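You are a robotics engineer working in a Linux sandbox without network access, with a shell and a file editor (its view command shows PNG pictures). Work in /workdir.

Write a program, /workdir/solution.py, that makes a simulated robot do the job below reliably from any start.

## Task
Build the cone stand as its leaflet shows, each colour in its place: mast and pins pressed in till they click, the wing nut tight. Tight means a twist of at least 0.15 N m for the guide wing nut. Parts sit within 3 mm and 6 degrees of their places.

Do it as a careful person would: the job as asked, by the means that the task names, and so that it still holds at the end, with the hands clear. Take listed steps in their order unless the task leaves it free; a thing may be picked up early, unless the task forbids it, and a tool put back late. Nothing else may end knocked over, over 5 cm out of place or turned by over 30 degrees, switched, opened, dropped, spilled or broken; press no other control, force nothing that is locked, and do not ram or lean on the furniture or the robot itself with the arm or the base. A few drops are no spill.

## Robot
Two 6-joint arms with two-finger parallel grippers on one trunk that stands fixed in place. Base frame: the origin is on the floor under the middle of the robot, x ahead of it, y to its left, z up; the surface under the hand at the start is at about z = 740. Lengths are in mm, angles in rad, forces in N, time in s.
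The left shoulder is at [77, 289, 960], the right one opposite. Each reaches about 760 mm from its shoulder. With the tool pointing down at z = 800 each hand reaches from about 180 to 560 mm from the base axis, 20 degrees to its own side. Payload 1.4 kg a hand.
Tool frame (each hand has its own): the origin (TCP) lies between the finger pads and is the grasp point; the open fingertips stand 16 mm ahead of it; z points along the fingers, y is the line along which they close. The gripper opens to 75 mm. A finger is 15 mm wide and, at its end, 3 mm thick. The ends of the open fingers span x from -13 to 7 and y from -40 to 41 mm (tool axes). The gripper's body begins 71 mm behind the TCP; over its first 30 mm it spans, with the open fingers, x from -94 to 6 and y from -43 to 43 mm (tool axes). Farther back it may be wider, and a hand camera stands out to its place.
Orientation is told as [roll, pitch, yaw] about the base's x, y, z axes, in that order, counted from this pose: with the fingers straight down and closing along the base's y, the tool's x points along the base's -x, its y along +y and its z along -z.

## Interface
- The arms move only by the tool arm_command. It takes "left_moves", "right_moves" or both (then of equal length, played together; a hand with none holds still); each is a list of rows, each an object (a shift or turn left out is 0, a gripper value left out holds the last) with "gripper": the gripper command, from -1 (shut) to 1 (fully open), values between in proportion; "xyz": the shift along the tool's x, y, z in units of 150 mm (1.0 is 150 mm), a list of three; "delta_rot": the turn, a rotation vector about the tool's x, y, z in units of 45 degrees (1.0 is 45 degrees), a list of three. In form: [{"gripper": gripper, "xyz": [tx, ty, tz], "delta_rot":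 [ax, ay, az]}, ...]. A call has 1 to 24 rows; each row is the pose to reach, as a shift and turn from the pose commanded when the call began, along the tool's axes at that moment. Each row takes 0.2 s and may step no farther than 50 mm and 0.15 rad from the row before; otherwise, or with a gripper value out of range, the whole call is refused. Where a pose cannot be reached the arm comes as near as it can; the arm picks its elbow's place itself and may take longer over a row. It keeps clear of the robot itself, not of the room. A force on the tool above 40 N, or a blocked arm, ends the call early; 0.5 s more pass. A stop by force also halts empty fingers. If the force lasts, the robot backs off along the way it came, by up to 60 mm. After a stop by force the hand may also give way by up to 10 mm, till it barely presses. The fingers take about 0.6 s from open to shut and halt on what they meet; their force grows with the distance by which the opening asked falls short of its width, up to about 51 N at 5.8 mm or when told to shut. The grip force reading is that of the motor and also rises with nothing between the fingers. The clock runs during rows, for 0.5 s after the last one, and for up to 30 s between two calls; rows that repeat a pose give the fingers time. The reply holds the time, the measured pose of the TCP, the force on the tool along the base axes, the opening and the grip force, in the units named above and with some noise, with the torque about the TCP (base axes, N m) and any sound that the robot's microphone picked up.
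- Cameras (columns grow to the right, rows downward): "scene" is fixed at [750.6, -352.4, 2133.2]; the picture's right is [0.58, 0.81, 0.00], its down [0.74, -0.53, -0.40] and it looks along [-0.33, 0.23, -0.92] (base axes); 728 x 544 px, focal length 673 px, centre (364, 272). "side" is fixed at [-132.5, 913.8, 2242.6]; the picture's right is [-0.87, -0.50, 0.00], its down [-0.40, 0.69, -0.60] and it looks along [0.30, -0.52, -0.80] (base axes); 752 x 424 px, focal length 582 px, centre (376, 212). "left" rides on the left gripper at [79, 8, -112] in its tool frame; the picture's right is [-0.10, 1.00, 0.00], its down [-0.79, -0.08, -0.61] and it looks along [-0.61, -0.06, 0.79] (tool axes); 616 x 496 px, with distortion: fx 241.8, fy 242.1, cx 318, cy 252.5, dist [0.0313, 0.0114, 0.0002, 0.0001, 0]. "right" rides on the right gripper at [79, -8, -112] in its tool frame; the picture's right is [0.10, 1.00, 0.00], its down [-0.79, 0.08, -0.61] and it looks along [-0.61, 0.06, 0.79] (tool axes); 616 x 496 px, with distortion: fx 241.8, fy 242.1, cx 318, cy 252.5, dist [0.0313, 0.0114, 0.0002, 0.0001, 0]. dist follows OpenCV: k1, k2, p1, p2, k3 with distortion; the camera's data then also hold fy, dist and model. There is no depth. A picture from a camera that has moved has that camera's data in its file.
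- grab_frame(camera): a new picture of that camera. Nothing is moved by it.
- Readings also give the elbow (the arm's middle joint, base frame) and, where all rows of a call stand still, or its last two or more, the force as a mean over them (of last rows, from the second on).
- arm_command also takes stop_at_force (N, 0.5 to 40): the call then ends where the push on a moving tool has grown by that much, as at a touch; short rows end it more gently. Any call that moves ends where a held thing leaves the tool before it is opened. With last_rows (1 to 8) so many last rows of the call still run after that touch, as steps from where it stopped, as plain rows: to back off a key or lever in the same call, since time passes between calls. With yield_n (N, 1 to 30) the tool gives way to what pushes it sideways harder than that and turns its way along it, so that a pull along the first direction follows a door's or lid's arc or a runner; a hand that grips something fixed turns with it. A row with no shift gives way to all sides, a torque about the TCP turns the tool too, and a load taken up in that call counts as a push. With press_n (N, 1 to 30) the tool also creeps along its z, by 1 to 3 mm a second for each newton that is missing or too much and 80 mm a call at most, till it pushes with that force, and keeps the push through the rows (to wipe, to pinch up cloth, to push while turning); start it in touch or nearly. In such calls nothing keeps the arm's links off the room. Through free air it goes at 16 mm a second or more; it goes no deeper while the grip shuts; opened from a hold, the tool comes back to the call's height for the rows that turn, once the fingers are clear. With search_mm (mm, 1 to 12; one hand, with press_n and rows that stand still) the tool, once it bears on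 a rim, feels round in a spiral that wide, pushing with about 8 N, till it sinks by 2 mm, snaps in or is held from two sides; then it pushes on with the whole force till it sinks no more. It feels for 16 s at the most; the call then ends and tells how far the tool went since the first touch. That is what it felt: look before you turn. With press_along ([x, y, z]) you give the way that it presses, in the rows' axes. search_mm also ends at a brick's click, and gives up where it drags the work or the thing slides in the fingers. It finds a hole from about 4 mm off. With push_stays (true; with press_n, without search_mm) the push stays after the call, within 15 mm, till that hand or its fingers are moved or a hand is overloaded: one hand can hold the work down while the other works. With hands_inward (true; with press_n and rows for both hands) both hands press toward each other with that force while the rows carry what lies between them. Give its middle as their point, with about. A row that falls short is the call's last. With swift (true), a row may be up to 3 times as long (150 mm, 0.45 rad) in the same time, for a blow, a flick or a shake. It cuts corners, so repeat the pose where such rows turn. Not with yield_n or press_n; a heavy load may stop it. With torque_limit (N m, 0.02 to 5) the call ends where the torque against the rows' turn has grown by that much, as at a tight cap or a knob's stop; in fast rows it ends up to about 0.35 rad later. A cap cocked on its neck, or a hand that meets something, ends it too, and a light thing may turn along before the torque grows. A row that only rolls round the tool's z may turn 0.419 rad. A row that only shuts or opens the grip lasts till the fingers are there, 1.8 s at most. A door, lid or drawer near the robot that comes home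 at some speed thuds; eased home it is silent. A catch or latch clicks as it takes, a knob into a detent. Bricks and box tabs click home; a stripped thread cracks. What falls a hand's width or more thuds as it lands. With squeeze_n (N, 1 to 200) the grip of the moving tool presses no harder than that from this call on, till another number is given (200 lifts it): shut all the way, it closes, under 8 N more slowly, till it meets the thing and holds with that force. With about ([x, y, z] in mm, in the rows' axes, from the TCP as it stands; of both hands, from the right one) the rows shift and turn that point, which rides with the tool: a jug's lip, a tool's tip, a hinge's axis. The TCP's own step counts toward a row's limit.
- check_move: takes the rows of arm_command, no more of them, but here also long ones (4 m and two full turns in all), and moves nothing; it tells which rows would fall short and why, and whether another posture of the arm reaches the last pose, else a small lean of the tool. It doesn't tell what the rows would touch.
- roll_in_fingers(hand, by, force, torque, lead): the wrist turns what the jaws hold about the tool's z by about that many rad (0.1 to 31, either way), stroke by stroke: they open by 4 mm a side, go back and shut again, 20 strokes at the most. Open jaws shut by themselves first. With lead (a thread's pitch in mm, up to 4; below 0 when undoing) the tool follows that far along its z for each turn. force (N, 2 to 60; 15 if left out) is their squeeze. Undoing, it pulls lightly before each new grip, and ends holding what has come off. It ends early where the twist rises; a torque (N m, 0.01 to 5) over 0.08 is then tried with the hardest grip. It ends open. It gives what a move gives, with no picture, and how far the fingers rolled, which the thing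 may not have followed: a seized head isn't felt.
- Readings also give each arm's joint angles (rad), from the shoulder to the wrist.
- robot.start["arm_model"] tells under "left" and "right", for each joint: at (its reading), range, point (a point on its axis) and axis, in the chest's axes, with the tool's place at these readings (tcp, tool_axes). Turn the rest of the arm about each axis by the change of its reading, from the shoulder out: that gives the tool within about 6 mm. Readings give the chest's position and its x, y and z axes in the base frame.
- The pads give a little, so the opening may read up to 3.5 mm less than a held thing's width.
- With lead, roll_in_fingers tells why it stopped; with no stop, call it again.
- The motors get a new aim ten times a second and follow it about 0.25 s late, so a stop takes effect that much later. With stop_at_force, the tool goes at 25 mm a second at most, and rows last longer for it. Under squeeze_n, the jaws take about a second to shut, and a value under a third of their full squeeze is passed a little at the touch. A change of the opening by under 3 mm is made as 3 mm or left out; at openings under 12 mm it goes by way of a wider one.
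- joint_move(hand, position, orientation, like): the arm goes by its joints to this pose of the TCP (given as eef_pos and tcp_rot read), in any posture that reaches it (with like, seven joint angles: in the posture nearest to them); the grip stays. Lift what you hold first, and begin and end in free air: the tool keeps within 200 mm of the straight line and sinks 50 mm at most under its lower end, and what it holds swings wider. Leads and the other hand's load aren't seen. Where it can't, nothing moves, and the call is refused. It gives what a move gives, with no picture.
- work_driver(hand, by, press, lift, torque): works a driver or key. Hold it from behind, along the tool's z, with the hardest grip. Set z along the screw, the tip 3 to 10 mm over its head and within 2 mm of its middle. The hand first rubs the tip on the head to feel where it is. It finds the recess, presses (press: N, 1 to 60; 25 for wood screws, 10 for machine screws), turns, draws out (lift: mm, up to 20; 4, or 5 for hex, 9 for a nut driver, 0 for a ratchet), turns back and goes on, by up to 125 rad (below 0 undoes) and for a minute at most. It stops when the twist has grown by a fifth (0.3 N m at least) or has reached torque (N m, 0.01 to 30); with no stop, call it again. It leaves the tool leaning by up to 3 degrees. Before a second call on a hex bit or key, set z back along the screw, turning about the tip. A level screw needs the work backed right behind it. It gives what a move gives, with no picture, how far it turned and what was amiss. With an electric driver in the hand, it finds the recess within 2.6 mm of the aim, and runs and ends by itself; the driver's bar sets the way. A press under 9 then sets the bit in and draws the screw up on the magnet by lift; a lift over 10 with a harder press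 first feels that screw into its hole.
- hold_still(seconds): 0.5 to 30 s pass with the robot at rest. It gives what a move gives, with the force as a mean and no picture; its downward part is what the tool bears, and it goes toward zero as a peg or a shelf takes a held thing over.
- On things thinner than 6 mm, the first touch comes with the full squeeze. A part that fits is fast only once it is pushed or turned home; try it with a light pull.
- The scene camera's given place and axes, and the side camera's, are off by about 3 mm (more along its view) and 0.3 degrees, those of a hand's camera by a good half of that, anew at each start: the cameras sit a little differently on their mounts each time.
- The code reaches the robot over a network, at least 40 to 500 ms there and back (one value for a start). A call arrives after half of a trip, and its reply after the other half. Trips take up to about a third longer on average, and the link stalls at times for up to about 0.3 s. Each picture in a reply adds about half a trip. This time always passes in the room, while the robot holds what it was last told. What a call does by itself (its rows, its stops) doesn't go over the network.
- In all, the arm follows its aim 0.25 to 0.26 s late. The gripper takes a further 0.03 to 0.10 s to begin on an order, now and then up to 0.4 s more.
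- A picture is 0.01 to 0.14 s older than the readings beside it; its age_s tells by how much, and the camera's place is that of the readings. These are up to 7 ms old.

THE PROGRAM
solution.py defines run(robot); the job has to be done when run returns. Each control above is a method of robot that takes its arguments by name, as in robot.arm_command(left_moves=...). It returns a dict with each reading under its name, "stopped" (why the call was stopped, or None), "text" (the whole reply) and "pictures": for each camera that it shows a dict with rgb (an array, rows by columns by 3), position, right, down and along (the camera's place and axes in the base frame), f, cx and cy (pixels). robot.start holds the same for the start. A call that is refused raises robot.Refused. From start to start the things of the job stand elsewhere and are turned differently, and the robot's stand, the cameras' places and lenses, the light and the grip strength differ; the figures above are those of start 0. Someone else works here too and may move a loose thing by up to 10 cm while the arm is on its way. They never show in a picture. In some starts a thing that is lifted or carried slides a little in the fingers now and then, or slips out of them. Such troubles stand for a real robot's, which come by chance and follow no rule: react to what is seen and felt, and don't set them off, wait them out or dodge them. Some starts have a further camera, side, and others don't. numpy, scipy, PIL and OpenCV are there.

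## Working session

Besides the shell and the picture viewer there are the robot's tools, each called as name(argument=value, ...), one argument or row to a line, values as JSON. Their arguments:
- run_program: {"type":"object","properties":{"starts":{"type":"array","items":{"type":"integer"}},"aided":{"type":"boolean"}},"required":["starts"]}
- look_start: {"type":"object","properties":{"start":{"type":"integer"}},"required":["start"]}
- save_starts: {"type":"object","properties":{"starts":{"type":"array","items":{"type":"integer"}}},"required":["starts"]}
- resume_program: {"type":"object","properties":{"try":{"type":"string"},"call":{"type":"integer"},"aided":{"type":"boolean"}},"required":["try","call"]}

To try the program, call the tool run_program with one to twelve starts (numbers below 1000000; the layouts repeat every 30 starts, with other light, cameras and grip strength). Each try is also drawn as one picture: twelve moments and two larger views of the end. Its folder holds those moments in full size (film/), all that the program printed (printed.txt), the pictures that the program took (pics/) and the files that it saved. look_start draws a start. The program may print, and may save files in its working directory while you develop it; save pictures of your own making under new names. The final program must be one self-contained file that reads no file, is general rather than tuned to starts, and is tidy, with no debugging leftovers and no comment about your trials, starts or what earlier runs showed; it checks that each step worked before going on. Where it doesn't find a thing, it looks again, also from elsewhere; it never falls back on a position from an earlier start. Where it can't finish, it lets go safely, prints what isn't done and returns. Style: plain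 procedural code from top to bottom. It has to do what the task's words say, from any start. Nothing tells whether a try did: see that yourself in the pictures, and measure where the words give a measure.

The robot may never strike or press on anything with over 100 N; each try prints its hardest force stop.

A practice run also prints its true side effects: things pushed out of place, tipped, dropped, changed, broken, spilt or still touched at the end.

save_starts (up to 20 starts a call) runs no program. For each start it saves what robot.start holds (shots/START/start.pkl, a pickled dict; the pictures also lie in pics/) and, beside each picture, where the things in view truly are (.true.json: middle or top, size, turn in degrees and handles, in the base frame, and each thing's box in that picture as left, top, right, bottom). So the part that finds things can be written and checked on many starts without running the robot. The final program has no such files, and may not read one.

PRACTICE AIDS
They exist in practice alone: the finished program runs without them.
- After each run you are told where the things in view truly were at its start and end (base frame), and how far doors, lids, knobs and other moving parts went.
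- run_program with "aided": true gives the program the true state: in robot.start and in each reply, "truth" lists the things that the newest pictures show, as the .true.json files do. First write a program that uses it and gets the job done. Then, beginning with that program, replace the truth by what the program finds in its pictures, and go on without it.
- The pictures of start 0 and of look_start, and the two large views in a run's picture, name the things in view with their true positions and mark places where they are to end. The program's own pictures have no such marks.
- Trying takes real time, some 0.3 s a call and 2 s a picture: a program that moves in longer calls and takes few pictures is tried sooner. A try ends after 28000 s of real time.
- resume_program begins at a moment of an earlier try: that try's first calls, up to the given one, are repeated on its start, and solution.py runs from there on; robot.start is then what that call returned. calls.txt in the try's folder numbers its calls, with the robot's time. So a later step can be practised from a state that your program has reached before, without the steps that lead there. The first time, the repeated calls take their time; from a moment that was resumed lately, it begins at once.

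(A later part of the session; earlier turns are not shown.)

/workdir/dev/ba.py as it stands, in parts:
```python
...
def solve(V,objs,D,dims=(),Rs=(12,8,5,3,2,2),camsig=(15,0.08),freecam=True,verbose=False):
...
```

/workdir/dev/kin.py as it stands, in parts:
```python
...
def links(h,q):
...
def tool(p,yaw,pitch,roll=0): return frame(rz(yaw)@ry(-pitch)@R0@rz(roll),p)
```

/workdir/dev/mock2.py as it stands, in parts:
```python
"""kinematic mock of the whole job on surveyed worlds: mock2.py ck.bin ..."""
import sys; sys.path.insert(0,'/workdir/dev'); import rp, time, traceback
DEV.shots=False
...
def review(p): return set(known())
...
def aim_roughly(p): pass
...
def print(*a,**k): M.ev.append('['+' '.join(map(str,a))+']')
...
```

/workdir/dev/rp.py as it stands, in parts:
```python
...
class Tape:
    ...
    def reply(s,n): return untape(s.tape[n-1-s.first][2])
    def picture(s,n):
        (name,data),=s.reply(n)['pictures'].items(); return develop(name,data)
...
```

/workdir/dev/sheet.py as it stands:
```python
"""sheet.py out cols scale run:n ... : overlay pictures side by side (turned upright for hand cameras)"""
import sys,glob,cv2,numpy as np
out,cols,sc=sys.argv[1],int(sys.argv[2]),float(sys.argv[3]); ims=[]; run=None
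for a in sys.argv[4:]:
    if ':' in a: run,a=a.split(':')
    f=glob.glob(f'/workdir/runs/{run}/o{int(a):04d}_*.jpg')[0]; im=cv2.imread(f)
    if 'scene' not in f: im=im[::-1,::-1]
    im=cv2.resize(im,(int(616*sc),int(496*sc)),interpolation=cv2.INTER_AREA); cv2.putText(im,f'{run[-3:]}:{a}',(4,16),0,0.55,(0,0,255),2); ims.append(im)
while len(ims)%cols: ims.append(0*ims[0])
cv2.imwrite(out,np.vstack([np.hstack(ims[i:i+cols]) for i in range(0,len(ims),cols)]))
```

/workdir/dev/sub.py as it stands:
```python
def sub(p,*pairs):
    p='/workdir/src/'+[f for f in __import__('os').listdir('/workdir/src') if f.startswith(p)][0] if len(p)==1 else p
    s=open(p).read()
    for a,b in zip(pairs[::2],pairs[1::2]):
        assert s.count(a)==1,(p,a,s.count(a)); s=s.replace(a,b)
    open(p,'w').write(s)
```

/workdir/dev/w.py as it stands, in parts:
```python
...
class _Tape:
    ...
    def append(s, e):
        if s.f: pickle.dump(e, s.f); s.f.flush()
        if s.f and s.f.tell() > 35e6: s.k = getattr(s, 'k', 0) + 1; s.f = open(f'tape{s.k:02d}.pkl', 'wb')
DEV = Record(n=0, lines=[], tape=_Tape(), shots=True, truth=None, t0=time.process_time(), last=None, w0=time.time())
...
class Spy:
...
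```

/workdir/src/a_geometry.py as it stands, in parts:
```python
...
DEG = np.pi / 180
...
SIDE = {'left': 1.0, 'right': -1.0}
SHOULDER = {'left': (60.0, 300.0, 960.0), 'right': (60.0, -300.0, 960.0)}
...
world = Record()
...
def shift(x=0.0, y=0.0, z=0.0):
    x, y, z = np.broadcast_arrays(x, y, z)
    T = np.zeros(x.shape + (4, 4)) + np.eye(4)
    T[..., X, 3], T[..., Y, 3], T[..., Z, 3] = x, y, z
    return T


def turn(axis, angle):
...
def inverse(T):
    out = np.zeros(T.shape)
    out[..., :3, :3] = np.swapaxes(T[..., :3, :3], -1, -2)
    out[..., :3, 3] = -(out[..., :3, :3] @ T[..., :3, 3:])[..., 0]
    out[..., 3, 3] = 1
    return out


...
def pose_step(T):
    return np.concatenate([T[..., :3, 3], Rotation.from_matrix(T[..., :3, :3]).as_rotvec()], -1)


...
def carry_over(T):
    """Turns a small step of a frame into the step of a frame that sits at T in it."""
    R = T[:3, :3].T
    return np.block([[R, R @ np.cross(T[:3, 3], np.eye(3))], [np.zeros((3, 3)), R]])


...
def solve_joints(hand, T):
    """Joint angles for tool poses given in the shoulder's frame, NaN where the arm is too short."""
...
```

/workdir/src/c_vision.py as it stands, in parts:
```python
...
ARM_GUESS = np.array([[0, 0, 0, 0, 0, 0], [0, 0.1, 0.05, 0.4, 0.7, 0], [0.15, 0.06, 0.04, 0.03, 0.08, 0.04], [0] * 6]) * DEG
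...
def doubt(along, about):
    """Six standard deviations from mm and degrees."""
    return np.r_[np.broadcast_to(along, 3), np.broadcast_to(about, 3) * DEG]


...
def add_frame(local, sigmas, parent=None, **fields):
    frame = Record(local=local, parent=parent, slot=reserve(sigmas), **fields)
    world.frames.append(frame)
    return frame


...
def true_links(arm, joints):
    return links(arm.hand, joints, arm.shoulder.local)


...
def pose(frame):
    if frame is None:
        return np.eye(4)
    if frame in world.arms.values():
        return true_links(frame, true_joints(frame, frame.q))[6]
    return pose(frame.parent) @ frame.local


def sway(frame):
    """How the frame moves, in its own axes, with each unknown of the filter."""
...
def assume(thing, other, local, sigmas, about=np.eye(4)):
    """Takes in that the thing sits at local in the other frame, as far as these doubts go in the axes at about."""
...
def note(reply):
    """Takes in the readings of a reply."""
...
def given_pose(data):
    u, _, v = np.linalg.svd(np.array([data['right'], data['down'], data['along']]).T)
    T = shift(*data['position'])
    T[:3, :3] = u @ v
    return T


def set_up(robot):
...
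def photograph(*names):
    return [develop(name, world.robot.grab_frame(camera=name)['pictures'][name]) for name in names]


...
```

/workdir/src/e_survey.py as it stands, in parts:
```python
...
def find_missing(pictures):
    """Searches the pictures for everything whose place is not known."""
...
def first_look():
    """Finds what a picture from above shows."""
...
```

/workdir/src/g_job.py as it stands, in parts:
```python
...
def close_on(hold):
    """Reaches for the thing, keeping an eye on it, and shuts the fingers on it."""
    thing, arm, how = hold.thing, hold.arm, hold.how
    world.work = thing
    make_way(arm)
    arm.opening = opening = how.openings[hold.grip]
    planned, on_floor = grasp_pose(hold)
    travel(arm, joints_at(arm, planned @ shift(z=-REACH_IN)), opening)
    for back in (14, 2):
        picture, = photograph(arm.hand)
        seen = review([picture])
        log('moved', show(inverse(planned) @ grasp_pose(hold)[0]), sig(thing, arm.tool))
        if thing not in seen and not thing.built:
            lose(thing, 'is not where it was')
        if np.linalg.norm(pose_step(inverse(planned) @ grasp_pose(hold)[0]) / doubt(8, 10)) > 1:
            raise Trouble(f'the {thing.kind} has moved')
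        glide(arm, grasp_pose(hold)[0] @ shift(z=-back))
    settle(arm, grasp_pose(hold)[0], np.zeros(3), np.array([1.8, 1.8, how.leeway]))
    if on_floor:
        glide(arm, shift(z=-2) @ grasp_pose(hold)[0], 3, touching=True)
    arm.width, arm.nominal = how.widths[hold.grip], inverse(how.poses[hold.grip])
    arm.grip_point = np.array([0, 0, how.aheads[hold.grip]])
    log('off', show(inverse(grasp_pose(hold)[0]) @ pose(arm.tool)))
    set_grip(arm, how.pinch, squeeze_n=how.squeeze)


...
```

View /tmp/m.png

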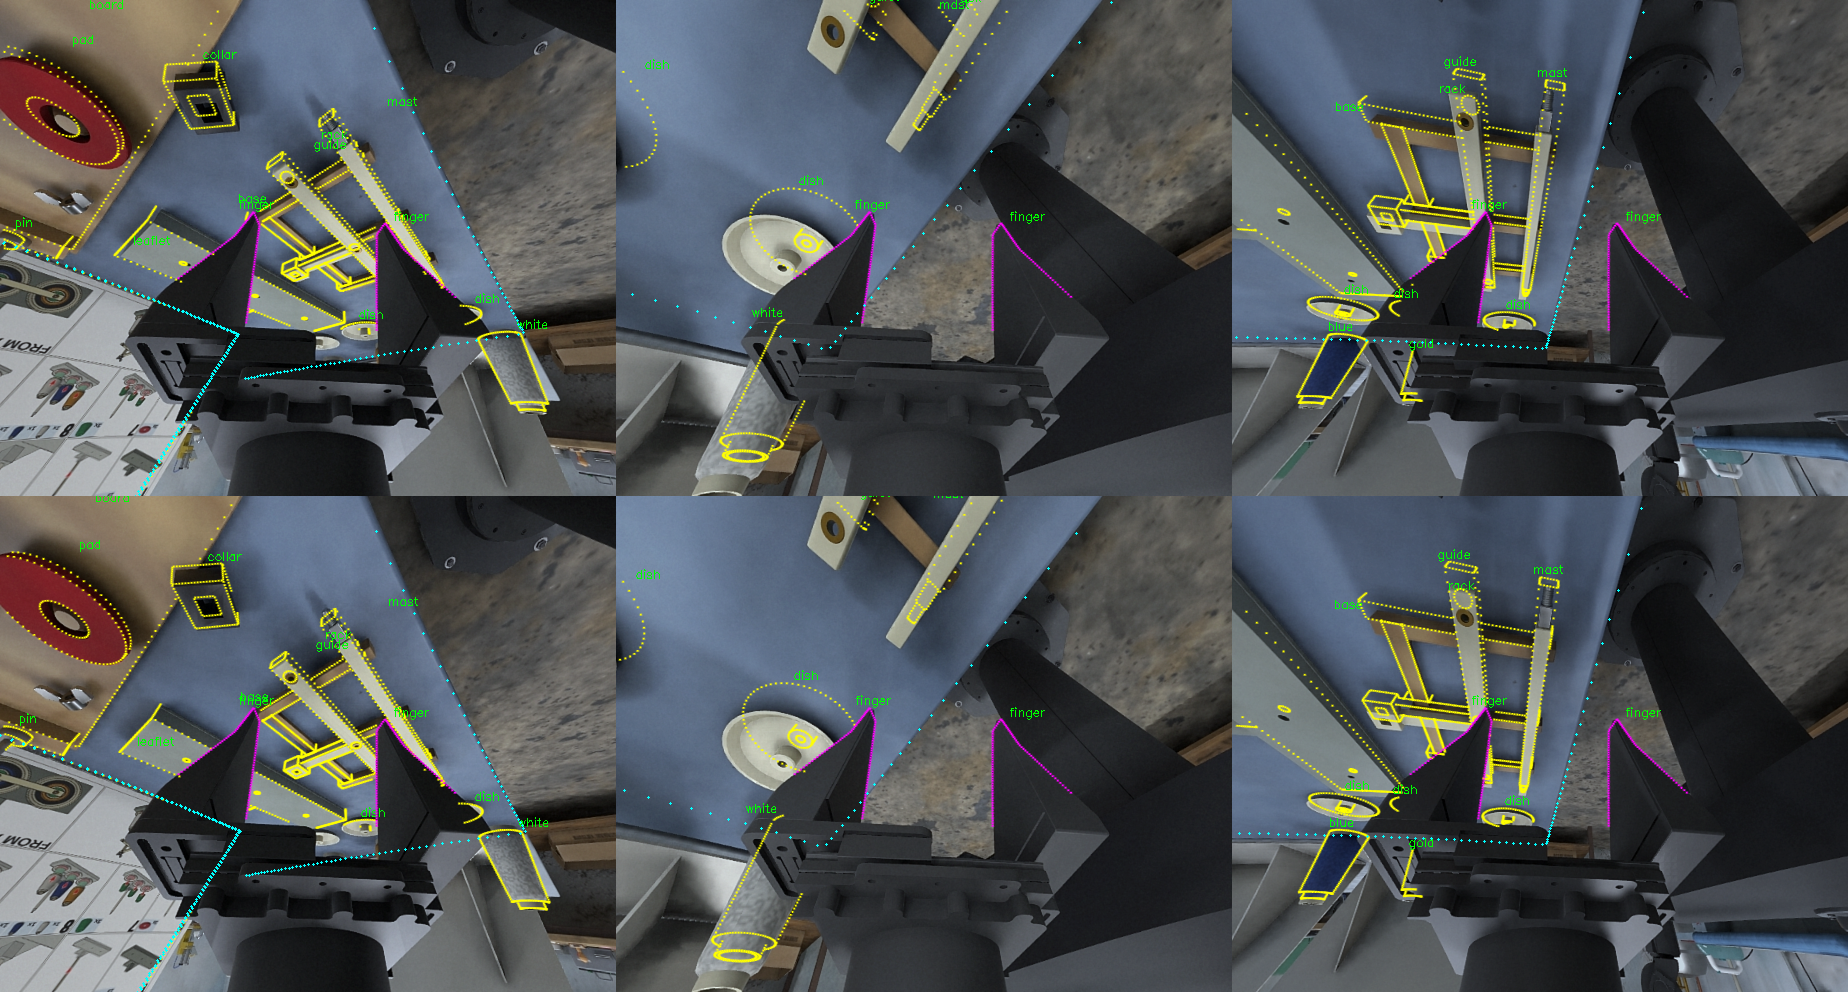

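```bash
cd /workdir; cat > /tmp/a.py <<'EOF'
import sys,glob; sys.path.insert(0,'/workdir/dev'); import rp
def dump(a):
    s=np.sqrt(np.diag(world.cov))
    print(a.hand,'off',a.errors[0]/DEG,'sag',a.errors[1]/DEG,'sh',pose_step(inverse(shift(*SHOULDER[a.hand]))@a.shoulder.local)/doubt(1,1),'tool',pose_step(a.tool.local)/doubt(1,1))
    if len(sys.argv)<2: print('   sig',s[a.slot][:6]/DEG,'   ',s[a.slot][6:12]/DEG,'  ',s[a.shoulder.slot]/doubt(1,1),'    ',s[a.tool.slot]/doubt(1,1))
np.set_printoptions(precision=1)
for n in (20,53,282,606):
    ck0(f'/workdir/runs/039_start94/ck_{n:04d}.bin'); print(n); dump(world.arms['right'])
t=Tape('/workdir/runs/039_start94')
for n in (15,17,19): note(t.reply(n)); print(n,world.arms['right'].q/DEG)
sys.argv.append(1)
for r in sorted(glob.glob('/workdir/runs/039*')):
    ck0(sorted(glob.glob(r+'/ck_*.bin'))[-1]); print(r[-8:])
    for a in world.arms.values(): dump(a)
EOF
OMP_NUM_THREADS=1 python3 /tmp/a.py
```

```text
20
right off [-0.7  1.6 -2.1  6.2  1.2  0.6] sag [ 0.  -0.1 -0.1  0.6  1.2  0. ] sh [ 7.9 10.9 -9.3  1.   0.9 -0.5] tool [ 1.2 -2.7 -4.5  0.  -0.   0.4]
   sig [0.6 0.8 0.7 0.7 0.5 0.8]     [0.  0.  0.1 0.3 0.4 0.3]    [3.2 3.6 3.1 0.5 0.6 0.6]      [0.8 1.1 2.  0.2 0.2 0.7]
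53
right off [-0.3  2.  -1.2  4.7  1.2  1.1] sag [ 0.  -0.1  0.1 -0.   0.6  0. ] sh [10.   7.5 -8.4  0.7  0.  -0.3] tool [-1.6 -5.  -7.2  0.1  0.1  0.8]
   sig [0.5 0.5 0.4 0.3 0.1 0.7]     [0.  0.  0.1 0.2 0.4 0.3]    [2.6 2.7 1.6 0.1 0.2 0.5]      [0.4 0.7 0.9 0.1 0.1 0.7]
282
right off [-0.1  1.2 -1.5  5.1  0.8  0.6] sag [ 0.  -0.   0.1  0.   1.  -0. ] sh [11.2  7.  -4.8  0.3  0.1 -0.1] tool [-1.5 -3.3 -2.6  0.3 -0.   1.4]
   sig [0.5 0.2 0.2 0.1 0.  0.7]     [0.  0.  0.  0.1 0.2 0.3]    [1.6 1.9 0.7 0.  0.1 0.5]      [0.1 0.5 0.3 0.1 0.1 0.7]
606
right off [ 0.   0.9 -2.   5.3  0.9 -0.4] sag [ 0.   0.   0.2 -0.   0.8  0. ] sh [13.4  6.4 -6.8  0.3 -0.1  0. ] tool [-2.7 -1.5 -2.4  0.3  0.   2.5]
   sig [0.5 0.1 0.1 0.1 0.  0.7]     [0.  0.  0.  0.  0.1 0.3]    [1.  1.4 0.5 0.  0.  0.5]      [0.1 0.5 0.2 0.  0.1 0.7]
15 [ -4.8  39.9  55.6  80.7  74.8 100.5]
17 [ -1.6  58.7  39.1  68.2 101.9  54.6]
19 [  4.7  16.9 113.6  32.3  79.2 -41.7]
start101
left off [ 0.1  0.6 -0.1 -0.3  1.2  1.6] sag [0.  0.  0.  0.4 1.2 0. ] sh [ 0.9 -0.2 -0.4 -0.1 -1.1 -0.1] tool [-1.6 -0.3  2.6 -0.  -0.3 -0.3]
right off [ 0.2  0.8 -0.2  1.8  0.5  1.5] sag [ 0.   0.  -0.   0.3  0.7 -0. ] sh [ 9.9 -1.  -3.8 -0.1 -1.3  0.2] tool [-1.3 -0.   1.4  0.1 -0.4 -0.2]
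start102
left off [ 0.  -0.2  0.1  1.6  1.8  3.3] sag [ 0.   0.1 -0.   0.4  1.  -0. ] sh [-4.6  2.3 -3.3  0.  -0.5 -0. ] tool [-1.3 -0.5  2.2 -0.  -0.2 -0.4]
right off [-0.1  0.3  0.7  0.2 -1.8 -3.3] sag [ 0.   0.1 -0.1  0.3  0.6  0. ] sh [-2.   2.9  0.1 -0.3 -1.1 -0. ] tool [-1.1 -0.1  2.   0.1 -0.2 -0.4]
start103
left off [ 0.2  0.5 -1.   3.4 -0.9 -0.9] sag [ 0.   0.1  0.1  0.4  1.7 -0. ] sh [10.6 -4.1 -3.9 -0.1 -0.9 -0.2] tool [-0.6 -0.   2.  -0.1 -0.2  0.4]
right off [-0.4 -0.5 -1.3  4.7  1.4 -2.7] sag [ 0.   0.2  0.1  1.5 -1.3 -0. ] sh [ 4.9 -3.5 -0.9 -0.9 -0.9 -0.3] tool [-2.8  0.3  6.8  0.7 -0.6  1.3]
start105
left off [ 0.1  0.1 -0.  -0.8  0.   1.1] sag [ 0.   0.1 -0.   0.5  1.3 -0. ] sh [-6.2 -0.9 -1.8 -0.1 -0.8 -0.1] tool [-1.1 -0.1  1.9  0.  -0.1 -0.1]
right off [-0.4  0.6  0.5 -1.2 -2.2  1.1] sag [ 0.   0.  -0.   0.4  0.8  0. ] sh [-6.4 -5.9  0.2 -0.3 -1.2 -0.3] tool [-0.9  0.2  2.1  0.1 -0.2  0. ]
start106
left off [ 0.1  0.3  0.7 -2.4  2.8 -1.7] sag [ 0.   0.1 -0.   0.4  0.6  0. ] sh [-13.4  -3.9   1.5  -0.2  -1.1  -0.1] tool [-1.4  0.4  2.  -0.1 -0.3  0.3]
right off [ 0.2  0.3  0.2  1.4 -1.2  0.2] sag [ 0.   0.  -0.   0.4  1.1  0. ] sh [ 7.  -2.1 -0.7 -0.2 -0.8  0.1] tool [-1.3 -0.   2.3  0.1 -0.2 -0. ]
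start109
left off [-0.1  0.7 -0.   2.  -0.2 -0.8] sag [ 0.   0.   0.   0.4  1.  -0. ] sh [10.  -0.6 -1.7  0.2 -1.2  0.1] tool [-1.2  0.3  2.3 -0.  -0.1  0.2]
right off [-0.2  0.6 -0.3  2.1 -0.8  0.7] sag [ 0.   0.  -0.   0.3  0.9 -0. ] sh [ 7.9 -0.8 -2.2 -0.2 -0.9 -0.2] tool [-0.9  0.3  2.3  0.  -0.3  0. ]
start111
left off [ 0.   0.3  0.   0.2  0.6 -0.7] sag [ 0.   0.1 -0.   0.4  0.9 -0. ] sh [-1.  -6.1 -1.8 -0.1 -1.1 -0. ] tool [-1.2  0.1  2.2 -0.1 -0.2  0.2]
right off [-0.   0.2  0.3  0.9 -0.8 -0.5] sag [0.  0.  0.  0.3 1.  0. ] sh [ 4.5 -6.4  0.6 -0.3 -0.9 -0. ] tool [-0.9  0.2  2.6  0.2 -0.1 -0.1]
start114
left off [-0.4  0.3  0.7 -2.5 -1.9  1.2] sag [ 0.   0.1 -0.1  0.4  0.9  0. ] sh [-11.8   1.3   0.4  -0.   -1.3   0.3] tool [-0.8 -0.5  2.2 -0.2 -0.3 -0.5]
right off [-0.   0.4 -0.3  1.  -0.6  4.3] sag [ 0.   0.  -0.   0.4  0.7  0. ] sh [ 1.7 -5.9 -1.6 -0.2 -0.6 -0. ] tool [-1.2  0.9  1.7  0.  -0.4  0.8]
start117
left off [-0.2  0.2 -0.1  3.2 -1.   0.8] sag [0.  0.1 0.  0.5 1.4 0. ] sh [ 6.1 -5.5 -2.4  0.1 -0.7  0.2] tool [-1.4 -0.2  2.9  0.  -0.3 -0.1]
right off [ 0.2  0.2  0.5  1.5  1.  -0. ] sag [ 0.   0.  -0.   0.4  0.6  0. ] sh [ 3.  -6.1 -1.5  0.  -0.9  0.2] tool [-1.2 -0.2  2.2  0.1 -0.1 -0.2]
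start119
left off [-0.2 -0.3  0.5 -2.  -1.3  2.8] sag [0.  0.1 0.  0.5 0.6 0. ] sh [-9.8 -3.7 -1.7  0.3 -1.3  0.2] tool [-1.   0.7  0.6 -0.4 -0.2 -0.5]
right off [ 0.4  0.  -0.1  1.9  2.1 -1.5] sag [0.  0.1 0.  0.3 0.7 0. ] sh [ 4.5 -4.6 -0.9  0.2 -0.5  0.3] tool [-1.  -0.1  1.4 -0.1 -0.2 -0.2]
_start94
left off [-0.3 -0.3 -0.4  2.4 -0.8  1.1] sag [ 0.   0.   0.2  0.4  0.9 -0. ] sh [ 5.1  5.2 -5.  -0.3 -0.8  0.2] tool [-1.7 -0.5  1.9  0.  -0.3 -0.2]
right off [ 0.   0.9 -2.   5.3  0.9 -0.4] sag [ 0.   0.   0.2 -0.   0.8  0. ] sh [13.4  6.4 -6.8  0.3 -0.1  0. ] tool [-2.7 -1.5 -2.4  0.3  0.   2.5]
_start99
left off [-0.   0.6 -0.2 -3.   0.1 -0. ] sag [ 0.   0.  -0.   0.3  1.1  0. ] sh [-8.7  0.8  1.7 -0.1 -0.8  0. ] tool [-1.2 -0.1  2.4  0.1 -0.1  0.1]
right off [-0.5  0.6  0.1  2.9 -2.2 -1. ] sag [ 0.   0.  -0.   0.4  0.8 -0. ] sh [16.1  0.6 -1.8 -0.2 -0.9 -0.4] tool [-0.9 -0.   2.2  0.1 -0.3 -0.1]
```

```bash
cd /workdir; cat > /tmp/a.py <<'EOF'
import sys,glob; sys.path.insert(0,'/workdir/dev'); import rp
np.set_printoptions(precision=2)
rows=[];names=[]
for r in sorted(glob.glob('/workdir/runs/039*')+glob.glob('/workdir/runs/036*')+glob.glob('/workdir/runs/032*')):
    cks=sorted(glob.glob(r+'/ck_*.bin'))
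    if not cks: continue
    ck0(cks[-1])
    for a in world.arms.values():
        if (r[-3:],a.hand) in (('t94','right'),('103','right'),('t94','left'),('103','left')): continue
        cam=world.cameras[a.hand]
        q0=np.array([0.45,0.32,1.52,1.3,1.57,0.45])
        tcp=(links(a.hand,q0+a.errors[0],a.shoulder.local)[6]-links(a.hand,q0,shift(*SHOULDER[a.hand]))[6])[:3,3]
        rows.append(np.r_[a.errors[:3].ravel()/DEG,pose_step(inverse(shift(*SHOULDER[a.hand]))@a.shoulder.local)/doubt(1,1),pose_step(a.tool.local)/doubt(1,1),pose_step(inverse(cam.mount)@cam.local)/doubt(1,1),tcp,0,0,0]); names.append(r[-8:]+a.hand[0])
rows=np.array(rows); print(len(rows))
for i,n in enumerate(('off','sag','play','shoulder','tool','cam','tcp')):
    b=rows[:,6*i:6*i+6]; print(n,'mean',b.mean(0),'L-R',b[::2].mean(0)-b[1::2].mean(0),'sd',b.std(0),'max',abs(b-b.mean(0)).max(0))
A=np.c_[rows[:,:6],np.ones(len(rows))]
for k in range(3):
  for s in (0,1):
    c,res,*_=np.linalg.lstsq(A[s::2],rows[s::2,18+k],rcond=None); print(k,s,c,np.sqrt(res/(len(rows)/2-7)))
EOF
OMP_NUM_THREADS=1 python3 /tmp/a.py
```

```text
42
off mean [-0.05  0.29  0.13  0.33 -0.29  0.28] L-R [-0.06 -0.06  0.11 -0.73  0.52 -0.13] sd [0.24 0.33 0.3  2.03 1.3  1.58] max [0.52 1.05 0.61 3.76 3.11 4.03]
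sag mean [ 0.    0.05 -0.02  0.39  0.9   0.  ] L-R [ 0.    0.01  0.02  0.06  0.15 -0.  ] sd [0.   0.01 0.03 0.07 0.26 0.  ] max [0.   0.04 0.1  0.21 0.65 0.01]
play mean [0.12 0.04 0.   0.02 0.04 0.03] L-R [-0.01  0.    0.   -0.01  0.    0.  ] sd [0.02 0.01 0.01 0.02 0.02 0.02] max [0.04 0.03 0.04 0.06 0.07 0.05]
shoulder mean [ 1.5  -1.08 -1.08 -0.09 -0.9   0.02] L-R [-3.88  1.45 -0.17  0.16 -0.2   0.08] sd [8.4  3.42 1.68 0.17 0.33 0.19] max [17.49  9.85  3.53  0.43  1.06  0.42]
tool mean [-1.09  0.05  2.1  -0.03 -0.19 -0.03] L-R [-0.3  -0.01  0.22 -0.15  0.11 -0.06] sd [0.4  0.37 0.54 0.11 0.13 0.29] max [2.14 1.15 1.8  0.39 0.34 0.78]
cam mean [ 0.34  1.41 -2.29  0.14  0.05  0.04] L-R [-0.64 -0.38 -2.14 -0.04 -0.01 -0.18] sd [1.02 1.01 2.23 0.11 0.07 0.14] max [2.18 3.25 5.5  0.27 0.2  0.39]
tcp mean [-0.33 -0.67  1.61  0.    0.    0.  ] L-R [-0.64  2.03  0.54  0.    0.    0.  ] sd [3.8  5.44 1.   0.   0.   0.  ] max [ 8.38 13.37  3.42  0.    0.    0.  ]
0 0 [19.72  3.89  3.42  3.61 -2.99 -1.11 -0.15] [3.06]
0 1 [-4.07 -1.57 -0.54  3.57 -0.13  0.34  1.21] [3.5]
1 0 [ 2.42  2.84  1.78  0.3  -0.74  0.26 -1.27] [3.67]
1 1 [-6.14  2.58 -0.59 -0.47  1.08 -0.55 -1.63] [3.57]
2 0 [-0.34  0.8  -0.59 -0.75  0.15 -0.4  -1.23] [0.82]
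2 1 [ 1.31 -0.22  0.98 -0.58 -0.2  -0.16 -0.61] [1.01]
```

```bash
cd /workdir; cp -r src /tmp/src_039; mkdir -p old; cp -r src old/src_039; cat dev/sub.py; python3 - <<'EOF'
import sys; sys.path.insert(0,'/workdir/dev')
from sub import sub
sub('c','''ARM_GUESS = np.array([[0, 0, 0, 0, 0, 0], [0, 0.1, 0.05, 0.4, 0.7, 0], [0.15, 0.06, 0.04, 0.03, 0.08, 0.04], [0] * 6]) * DEG
ARM_DOUBT = np.array([[0.8, 1, 1, 2, 2, 2], [0.001, 0.1, 0.15, 0.3, 0.5, 0.3], [0.06] * 6, [0.05, 0.05, 0.06, 0.08, 0.08, 0.08]]) * DEG
PLAY = ARM_GUESS[2]
''','''ARM_GUESS = np.array([[0, 0.3, 0.1, 0, 0, 0], [0, 0.05, 0, 0.4, 0.9, 0], [0.12, 0.04, 0.01, 0.02, 0.04, 0.03], [0] * 6]) * DEG
ARM_DOUBT = np.array([[0.4, 0.5, 0.5, 2.5, 2, 2], [0.001, 0.02, 0.04, 0.1, 0.35, 0.1], [0.03] * 6, [0.05, 0.05, 0.06, 0.08, 0.08, 0.08]]) * DEG
PLAY = np.array([0.15, 0.06, 0.04, 0.03, 0.08, 0.04]) * DEG
''','''add_frame(shift(*SHOULDER[hand]), doubt(6.0, 0.7))''','''add_frame(shift(*SHOULDER[hand]) @ turn(Y, -0.9 * DEG), doubt((10, 6, 3), (0.3, 0.5, 0.3)))''',
'''add_frame(np.eye(4), doubt(2.5, 0.8), arm)''','''add_frame(shift(-1.1, 0, 2.1), doubt(0.7, (0.2, 0.3, 0.4)), arm)''',
'''add_frame(mount, doubt(1.2, 0.15), arm.tool, gain=None, mount=mount)
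''','''add_frame(inverse(arm.tool.local) @ mount, doubt((1.5, 1.5, 3), 0.2), arm.tool, gain=None, mount=mount)
            assume(arm.tool, None, links(name, arm.q, shift(*SHOULDER[name]))[6], doubt((5, 6, 5), 90))
''','''mount = inverse(true_links(arm, arm.q)[6]) @ given_pose(data)''','''mount = inverse(links(name, arm.q, shift(*SHOULDER[name]))[6]) @ given_pose(data)''')
EOF
cat > dev/rs.py <<'EOF'
"""replay survey + later pictures (until call N) with present sources"""
import sys,glob; sys.path.insert(0,'/workdir/dev'); import rp
np.set_printoptions(precision=1)
def dump(a):
    cam=world.cameras[a.hand]
    return f"off {a.errors[0]/DEG} sag {a.errors[1,1:5]/DEG} sh {pose_step(inverse(shift(*SHOULDER[a.hand]))@a.shoulder.local)/doubt(1,1)} tool {pose_step(a.tool.local)/doubt(1,1)} cam {pose_step(inverse(cam.mount)@a.tool.local@cam.local)/doubt(1,1)}"
os.makedirs('/tmp/rp',exist_ok=True); os.chdir('/tmp/rp')
for run in sys.argv[2:]:
    t=Tape('/workdir/runs/'+run); spy=Spy(t); DEV.n=0; world.__dict__.clear(); set_up(spy); print(run)
    first=True
    for n in range(1,int(sys.argv[1])+1):
        name=t.tape[n-1][0]
        if name!='grab_frame':
            note(t.reply(n))
            if 'squeeze_n' in t.tape[n-1][1]: break
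            continue
        DEV.n=n
        if first:
            t.i=n-1; DEV.n=n-1; first_look(); first=False; DEV.lines.clear(); continue
        p=t.picture(n); rows=sway(p.camera)-carry_over(inverse(pose(world.base))@pose(p.camera))@sway(world.base); C=rows@world.cov@rows.T; b=inverse(pose(world.base))@p.pose
        aim_roughly(p); review([p]); 
        if n<23: find_missing([p])
        st=pose_step(inverse(b)@inverse(pose(world.base))@p.pose)
        print(n,p.name[0],'chi %.1f'%np.sqrt(st@np.linalg.solve(C,st)),st/doubt(1,1),DEV.lines[0][10:90]); DEV.lines.clear()
        if p.name in SIDE and len(sys.argv)<5: print('      ',dump(world.arms[p.name]))
    for a in world.arms.values(): print('      ',dump(a))
EOF
OMP_NUM_THREADS=1 python3 dev/rs.py 37 039_start94 > /tmp/o1 & OMP_NUM_THREADS=1 python3 dev/rs.py 37 039_start103 > /tmp/o2; wait; cat /tmp/o1 /tmp/o2
```

```text
def sub(p,*pairs):
    p='/workdir/src/'+[f for f in __import__('os').listdir('/workdir/src') if f.startswith(p)][0] if len(p)==1 else p
    s=open(p).read()
    for a,b in zip(pairs[::2],pairs[1::2]):
        assert s.count(a)==1,(p,a,s.count(a)); s=s.replace(a,b)
    open(p,'w').write(s)
039_start94
7 l chi 1.7 [ 3.2 -4.5 -1.4  0.6 -0.1 -3.4] left wash:0.20/10
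       off [-0.2  0.4  0.1  2.1 -0.9  1.2] sag [0.1 0.  0.4 0.9] sh [ 7.1  2.3  0.5 -0.  -0.8  0.1] tool [-1. -0.  2.  0. -0. -0.] cam [ 1.7  0.4  3.5  0.1  0.1 -0.1]
9 l chi 1.5 [-1.   1.   1.1  0.  -0.3  0.1] left 
       off [-0.1  0.3  0.2  2.2 -1.1  1.4] sag [0.  0.  0.4 1. ] sh [10.5  2.6 -0.3  0.  -0.9  0. ] tool [-1.  -0.4  2.1  0.  -0.   0. ] cam [ 1.4  0.5  3.5  0.1  0.  -0. ]
11 l chi 1.1 [ 0.1 -0.1 -0.9 -0.1  0.1  0.2]  left mast:0.41/72 whit:0.08/149
       off [-0.1  0.3  0.2  2.3 -1.   1.3] sag [0.  0.  0.4 1.1] sh [10.8  2.5 -0.2 -0.1 -0.8  0. ] tool [-1.  -0.3  2.2  0.  -0.1  0. ] cam [ 1.4  0.3  3.6  0.1  0.1 -0. ]
16 r chi 3.0 [12.5  0.3  7.7 -0.8 -6.1  0.1]  right 
       off [-0.   0.6  0.2  4.1  0.3  2.3] sag [0.1 0.  0.4 0.9] sh [ 9.6 -5.6  0.4 -0.  -0.6 -0. ] tool [-1.2 -0.1  2.1  0.  -0.   0.1] cam [-0.2  1.4 -1.6 -0.  -0.2  0.2]
18 r chi 5.6 [ 0.6  1.4 -5.   0.7 -0.4 -0.1]  right hold:0.23/120 pin:0.50/97 pin:0.50/87 pin:0.54/110 pad:0.20/126
       off [0.  0.7 0.1 4.1 1.6 2.6] sag [0.  0.  0.5 1.4] sh [ 8.2 -3.4  2.4  0.6 -0.4  0. ] tool [-0.8  1.   1.2  0.1  0.7 -0.2] cam [ 0.5  4.4 -3.1  0.9  0.   0. ]
20 r chi 4.6 [-3.  -4.5  2.4 -1.  -0.   0.4]  right mast:0.39/135 guid:0.40/293 coll:0.50/127 pad:0.08/70
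       off [-0.2  0.2  0.1  4.7  1.3  2.2] sag [0.  0.  0.5 1.4] sh [11.1 -1.7 -4.1  0.7 -0.5 -0.1] tool [-0.  -0.   1.2  0.1  0.2  0.1] cam [ 0.1  2.1 -3.5  0.3 -0.2  0.2]
21 s chi 0.7 [-0.2  0.8  0.4  0.   0.  -0. ]  scene 
23 r chi 4.4 [-1.9 -1.2  1.3 -0.1 -0.   0.1]  right mast:0.44/140 dish:0.44/21 coll:0.41/145
       off [-0.2 -0.2 -0.3  5.7  1.1  2.2] sag [0.  0.  0.5 1.6] sh [13.5 -1.6 -9.2  0.5 -0.7 -0.1] tool [ 0.1 -0.1  1.3 -0.   0.2  0.1] cam [-0.4  1.8 -3.5  0.3 -0.   0.3]
25 r chi 3.9 [-3.4 -0.8  2.1 -0.3  0.3 -0. ]  right rack:0.54/20 mast:0.52/64 guid:0.42/35 dish:0.51/103 dish:0.52/9 whit:0.5
       off [-0.4  0.1 -0.3  5.5  0.8  1.7] sag [ 0.  -0.   0.5  1.8] sh [12.5  0.5 -8.4  0.3 -0.7 -0.2] tool [ 0.  -0.6  0.7 -0.   0.   0.2] cam [-0.7  2.  -4.   0.2 -0.1  0.4]
27 r chi 4.1 [-0.3 -0.5 -1.   0.2  0.1  0.5]  right rack:0.33/335 dish:0.00/17 gold:0.37/54
       off [-0.3  0.2 -0.5  5.7  0.9  1.7] sag [ 0.  -0.   0.5  1.7] sh [12.7  0.9 -8.3  0.2 -0.5 -0.2] tool [ 0.4 -0.6  0.5 -0.1 -0.   0.3] cam [-0.8  1.7 -4.4  0.1 -0.   0.5]
29 r chi 0.8 [-0.2 -0.3 -0.1 -0.1  0.   0. ]  right mast:0.44/57 guid:0.39/12 whit:0.47/202
       off [-0.4  0.1 -0.4  5.6  0.9  1.7] sag [ 0.  -0.   0.5  1.8] sh [12.8  1.1 -8.   0.2 -0.5 -0.2] tool [ 0.5 -0.5  0.5 -0.1 -0.   0.2] cam [-0.7  1.6 -4.5  0.1 -0.1  0.5]
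31 r chi 1.6 [ 0.3  0.6  0.6  0.   0.  -0.1]  right mast:0.40/56 guid:0.38/7 dish:0.49/103 whit:0.47/192
       off [-0.3  0.2 -0.5  5.7  0.9  1.7] sag [ 0.  -0.   0.5  1.8] sh [12.7  1.  -8.2  0.2 -0.5 -0.2] tool [ 0.5 -0.5  0.4 -0.1 -0.   0.3] cam [-0.7  1.6 -4.5  0.1 -0.1  0.5]
33 r chi 2.3 [-0.  -0.   0.1 -0.1 -0.2  0.2]  right rack:0.45/343 coll:0.36/129
       off [-0.3  0.1 -0.4  5.6  0.8  1.8] sag [ 0.  -0.   0.5  1.8] sh [12.4  0.5 -8.1  0.2 -0.5 -0.2] tool [ 0.2 -0.6  0.4 -0.  -0.   0.3] cam [-0.7  1.9 -4.3  0.1 -0.1  0.5]
35 r chi 2.2 [-0.2 -0.5 -0.1  0.2 -0.1 -0.1]  right base:0.40/99 rack:0.54/424 guid:0.37/365 dish:0.40/116
       off [-0.3  0.1 -0.3  5.6  0.9  1.8] sag [ 0.  -0.   0.5  1.6] sh [12.6  0.2 -7.8  0.2 -0.5 -0.2] tool [ 0.  -0.8  0.5 -0.  -0.   0.3] cam [-0.9  1.9 -4.1  0.1 -0.1  0.5]
37 r chi 1.4 [-0.9 -1.1  0.1 -0.1 -0.1 -0.1]  right base:0.52/64 rack:0.45/428 guid:0.38/325 dish:0.50/29
       off [-0.3  0.  -0.3  5.5  0.8  1.8] sag [ 0.  -0.   0.5  1.6] sh [12.5  0.4 -8.1  0.2 -0.5 -0.2] tool [-0.1 -0.8  0.5 -0.   0.   0.3] cam [-0.9  2.  -4.   0.1 -0.1  0.5]
       off [-0.1  0.3  0.2  2.4 -1.1  1.3] sag [0.  0.  0.4 1.1] sh [ 9.5 -0.6 -0.8 -0.  -0.9  0.1] tool [-0.8 -0.2  2.1  0.  -0.2 -0. ] cam [ 1.5 -0.1  3.3 -0.   0.1 -0.1]
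       off [-0.3  0.  -0.3  5.5  0.8  1.8] sag [ 0.  -0.   0.5  1.6] sh [12.5  0.4 -8.1  0.2 -0.5 -0.2] tool [-0.1 -0.8  0.5 -0.   0.   0.3] cam [-0.9  2.  -4.   0.1 -0.1  0.5]
039_start103
7 l chi 1.7 [-7.2  1.4  1.3  0.4  2.2  1.6] left 
       off [ 0.   0.4  0.1  2.5 -0.3 -0.6] sag [0.1 0.  0.4 0.9] sh [10.3 -0.   0.9 -0.  -0.8 -0. ] tool [-1.1 -0.1  2.  -0.  -0.   0.1] cam [ 0.4 -0.  -1.4  0.   0.1  0.1]
9 l chi 2.5 [ 1.8  1.2  3.4  0.6  0.1 -0.1] left whit:0.54/42
       off [-0.1  0.4  0.1  2.4 -1.1 -0.8] sag [0.1 0.  0.4 0.9] sh [10.1  1.7  0.9  0.2 -0.6  0. ] tool [-1.   0.1  2.3 -0.  -0.1  0. ] cam [ 0.5 -0.5 -1.2 -0.   0.1  0. ]
11 l chi 1.8 [-0.4  0.5  2.2  0.   0.2  0.1]  left 
       off [-0.2  0.5 -0.2  2.7 -1.2 -1.1] sag [ 0.1 -0.   0.4  1. ] sh [10.7  1.8 -1.4  0.3 -0.8  0.1] tool [-1.1  0.3  2.3 -0.1 -0.1 -0. ] cam [ 0.3 -0.4 -1.3 -0.   0.3  0. ]
14 r chi 2.8 [ 8.5 -8.7  6.7 -1.2 -3.5 -3.2]  right 
       off [ 0.3  0.5  0.2  3.7  2.2 -1. ] sag [0.1 0.  0.4 0.9] sh [13.3  2.8  0.5 -0.1 -0.6  0.2] tool [-1.  -0.1  2.1  0.1 -0.1 -0. ] cam [ 0.9  0.   1.8 -0.  -0.  -0. ]
16 r chi 1.3 [ 0.8  0.5  1.3 -0.1 -0.2 -0.4]  right base:0.28/63 boar:0.20/238 hold:0.36/49 hold:0.11/72 hold:0.35/63 coll:0.
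       off [ 0.1  0.5  0.3  4.1  2.2 -1.5] sag [0.1 0.  0.4 0.9] sh [15.6  4.7 -0.  -0.1 -0.7  0. ] tool [-1.  -0.1  2.2 -0.  -0.1 -0. ] cam [ 0.6 -0.1  2.  -0.   0.1  0.1]
18 r chi 2.0 [-1.8 -2.8  0.4  0.2 -0.3 -0.4]  right pin:0.25/26
       off [ 0.1  0.6  0.4  4.2  2.  -1.6] sag [0.  0.  0.4 0.9] sh [16.5  4.1 -2.5 -0.5 -1.1  0.1] tool [-0.8 -0.3  2.2  0.1 -0.1  0. ] cam [ 0.7 -0.1  1.9  0.1 -0.1  0.1]
19 s chi 0.9 [-0.2 -1.2  0.5 -0.   0.  -0. ]  scene 
23 l chi 2.4 [ 0.5  1.8 -1.5  0.2 -0.   0. ]  left 
       off [-0.2  0.4 -0.3  3.  -0.7 -1.1] sag [ 0.1 -0.   0.4  1. ] sh [10.  -0.5 -1.5  0.  -0.6  0.1] tool [-0.9  0.3  2.3  0.  -0.  -0. ] cam [ 0.8 -0.1 -1.4  0.1  0.1 -0.1]
27 r chi 1.9 [ 0.   1.2  0.  -0.1 -0.  -0.1]  right 
       off [ 0.2  0.5  0.4  4.2  2.  -1.4] sag [0.1 0.  0.4 0.9] sh [17.1  1.8 -2.4 -0.5 -1.1  0.1] tool [-1.  -0.3  2.2  0.1 -0.1  0. ] cam [ 0.7  0.2  2.   0.1 -0.1  0.1]
31 l chi 2.5 [ 0.8  1.   0.5 -0.2 -0.   0.2]  left pad:0.06/12
       off [-0.2  0.2  0.   2.7 -0.7 -1.3] sag [ 0.  -0.   0.4  1. ] sh [10.3 -1.  -1.2  0.  -0.4  0.1] tool [-1.2  0.5  2.  -0.   0.  -0.1] cam [ 0.8  0.2 -1.5  0.1  0.2 -0.1]
33 l chi 2.8 [-0.5 -0.2  0.5  0.3 -0.1  0. ]  left 
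       off [-0.2  0.2  0.   2.8 -0.7 -1.3] sag [ 0.1 -0.   0.4  1. ] sh [10.3 -0.8 -1.8  0.  -0.5  0.1] tool [-1.4  0.5  2.  -0.   0.  -0.1] cam [ 0.8  0.4 -1.4  0.1  0.2 -0.1]
       off [-0.2  0.2  0.   2.8 -0.7 -1.3] sag [ 0.1 -0.   0.4  1. ] sh [10.3 -0.8 -1.8  0.  -0.5  0.1] tool [-1.4  0.5  2.  -0.   0.  -0.1] cam [ 0.8  0.4 -1.4  0.1  0.2 -0.1]
       off [ 0.2  0.5  0.4  4.3  2.  -1.4] sag [0.1 0.  0.4 0.9] sh [17.2  1.6 -2.4 -0.5 -1.1  0.1] tool [-1.  -0.4  2.2  0.1 -0.1  0. ] cam [ 0.7  0.2  2.   0.1 -0.1  0.1]
```

```bash
cd /workdir; cat > /tmp/a.py <<'EOF'
import sys,glob; sys.path.insert(0,'/workdir/dev'); import rp
np.set_printoptions(precision=2)
for run,ns in (('94',(16,18,20,23,25)),('103',(14,16,18,27))):
    t=ck(sorted(glob.glob(f'/workdir/runs/039_start{run}/ck_*'))[0])
    for n in ns:
        r=t.reply(n-1); note(r); d=t.reply(n)['pictures']['right']; cam=world.cameras['right']
        q=solve_joints('right', inverse(shift(*SHOULDER['right'])) @ given_pose(d) @ inverse(cam.mount))
        print(run,n,world.arms['right'].q/DEG,(q-world.arms['right'].q)/DEG,d.get('age_s'),r['right_ft_force'],r['right_moment'],r['right_eef_pos'])
EOF
OMP_NUM_THREADS=1 python3 /tmp/a.py; python3 dev/sheet.py /tmp/s.png 2 1.3 039_start94:16 18 039_start103:14 16
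```

```text
94 16 [ -4.84  39.95  55.63  80.7   74.82 100.46] [-0.03 -0.25  0.41 -0.27  0.01  0.04] 0.047 [-4.1, -0.5, -0.9] [-0.03, -0.04, 0.06] [527.2, -254.0, 976.1]
94 18 [ -1.56  58.74  39.13  68.23 101.9   54.63] [-0.01 -0.44  0.89 -0.58 -0.06 -0.02] 0.044 [-1.5, -1.1, -0.4] [0.03, 0.05, -0.04] [590.3, -313.6, 879.8]
94 20 [  4.75  16.93 113.63  32.31  79.2  -41.66] [ 0.    0.04 -0.08  0.12 -0.03  0.01] 0.045 [3.6, -0.3, -0.4] [-0.02, 0.05, -0.06] [420.7, -267.6, 857.1]
94 23 [ 15.44  13.16 128.26  19.86  82.41 -31.36] [ 0.07 -0.15 -0.05  0.1  -0.01  0.05] 0.024 [5.0, 0.4, -0.7] [0.03, 0.05, 0.05] [370.4, -215.0, 821.8]
94 25 [ 59.07  39.45  94.03  42.88  89.   -63.45] [ 0.04  0.09 -0.18  0.19 -0.04 -0.  ] 0.047 [0.2, -0.3, -0.5] [0.06, 0.01, -0.09] [298.1, 26.5, 797.1]
103 14 [-6.49 37.46 60.88 83.05 73.83 83.06] [-0.03 -0.17  0.35 -0.28 -0.04  0.08] 0.033 [1.4, -1.1, 0.2] [0.03, 0.03, 0.06] [488.3, -259.9, 972.0]
103 16 [  8.97  57.95  40.29  79.27 102.38 100.63] [ 0.02  0.07 -0.09 -0.04 -0.02 -0.04] 0.03 [-8.3, -2.1, -1.6] [0.1, -0.02, 0.04] [566.3, -213.4, 879.2]
103 18 [ 29.92   8.23 122.71  31.17  94.29  30.82] [ 0.01 -0.02  0.07 -0.04 -0.02 -0.01] 0.045 [3.9, 2.0, 0.2] [-0.05, 0.06, -0.08] [332.7, -131.5, 864.6]
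103 27 [ 13.63  22.13 118.75  33.74  87.5   59.61] [ 0.   -0.06  0.08 -0.08 -0.03 -0.07] 0.036 [1.0, -1.3, 2.5] [-0.04, 0.0, 0.02] [361.1, -180.5, 812.8]
```

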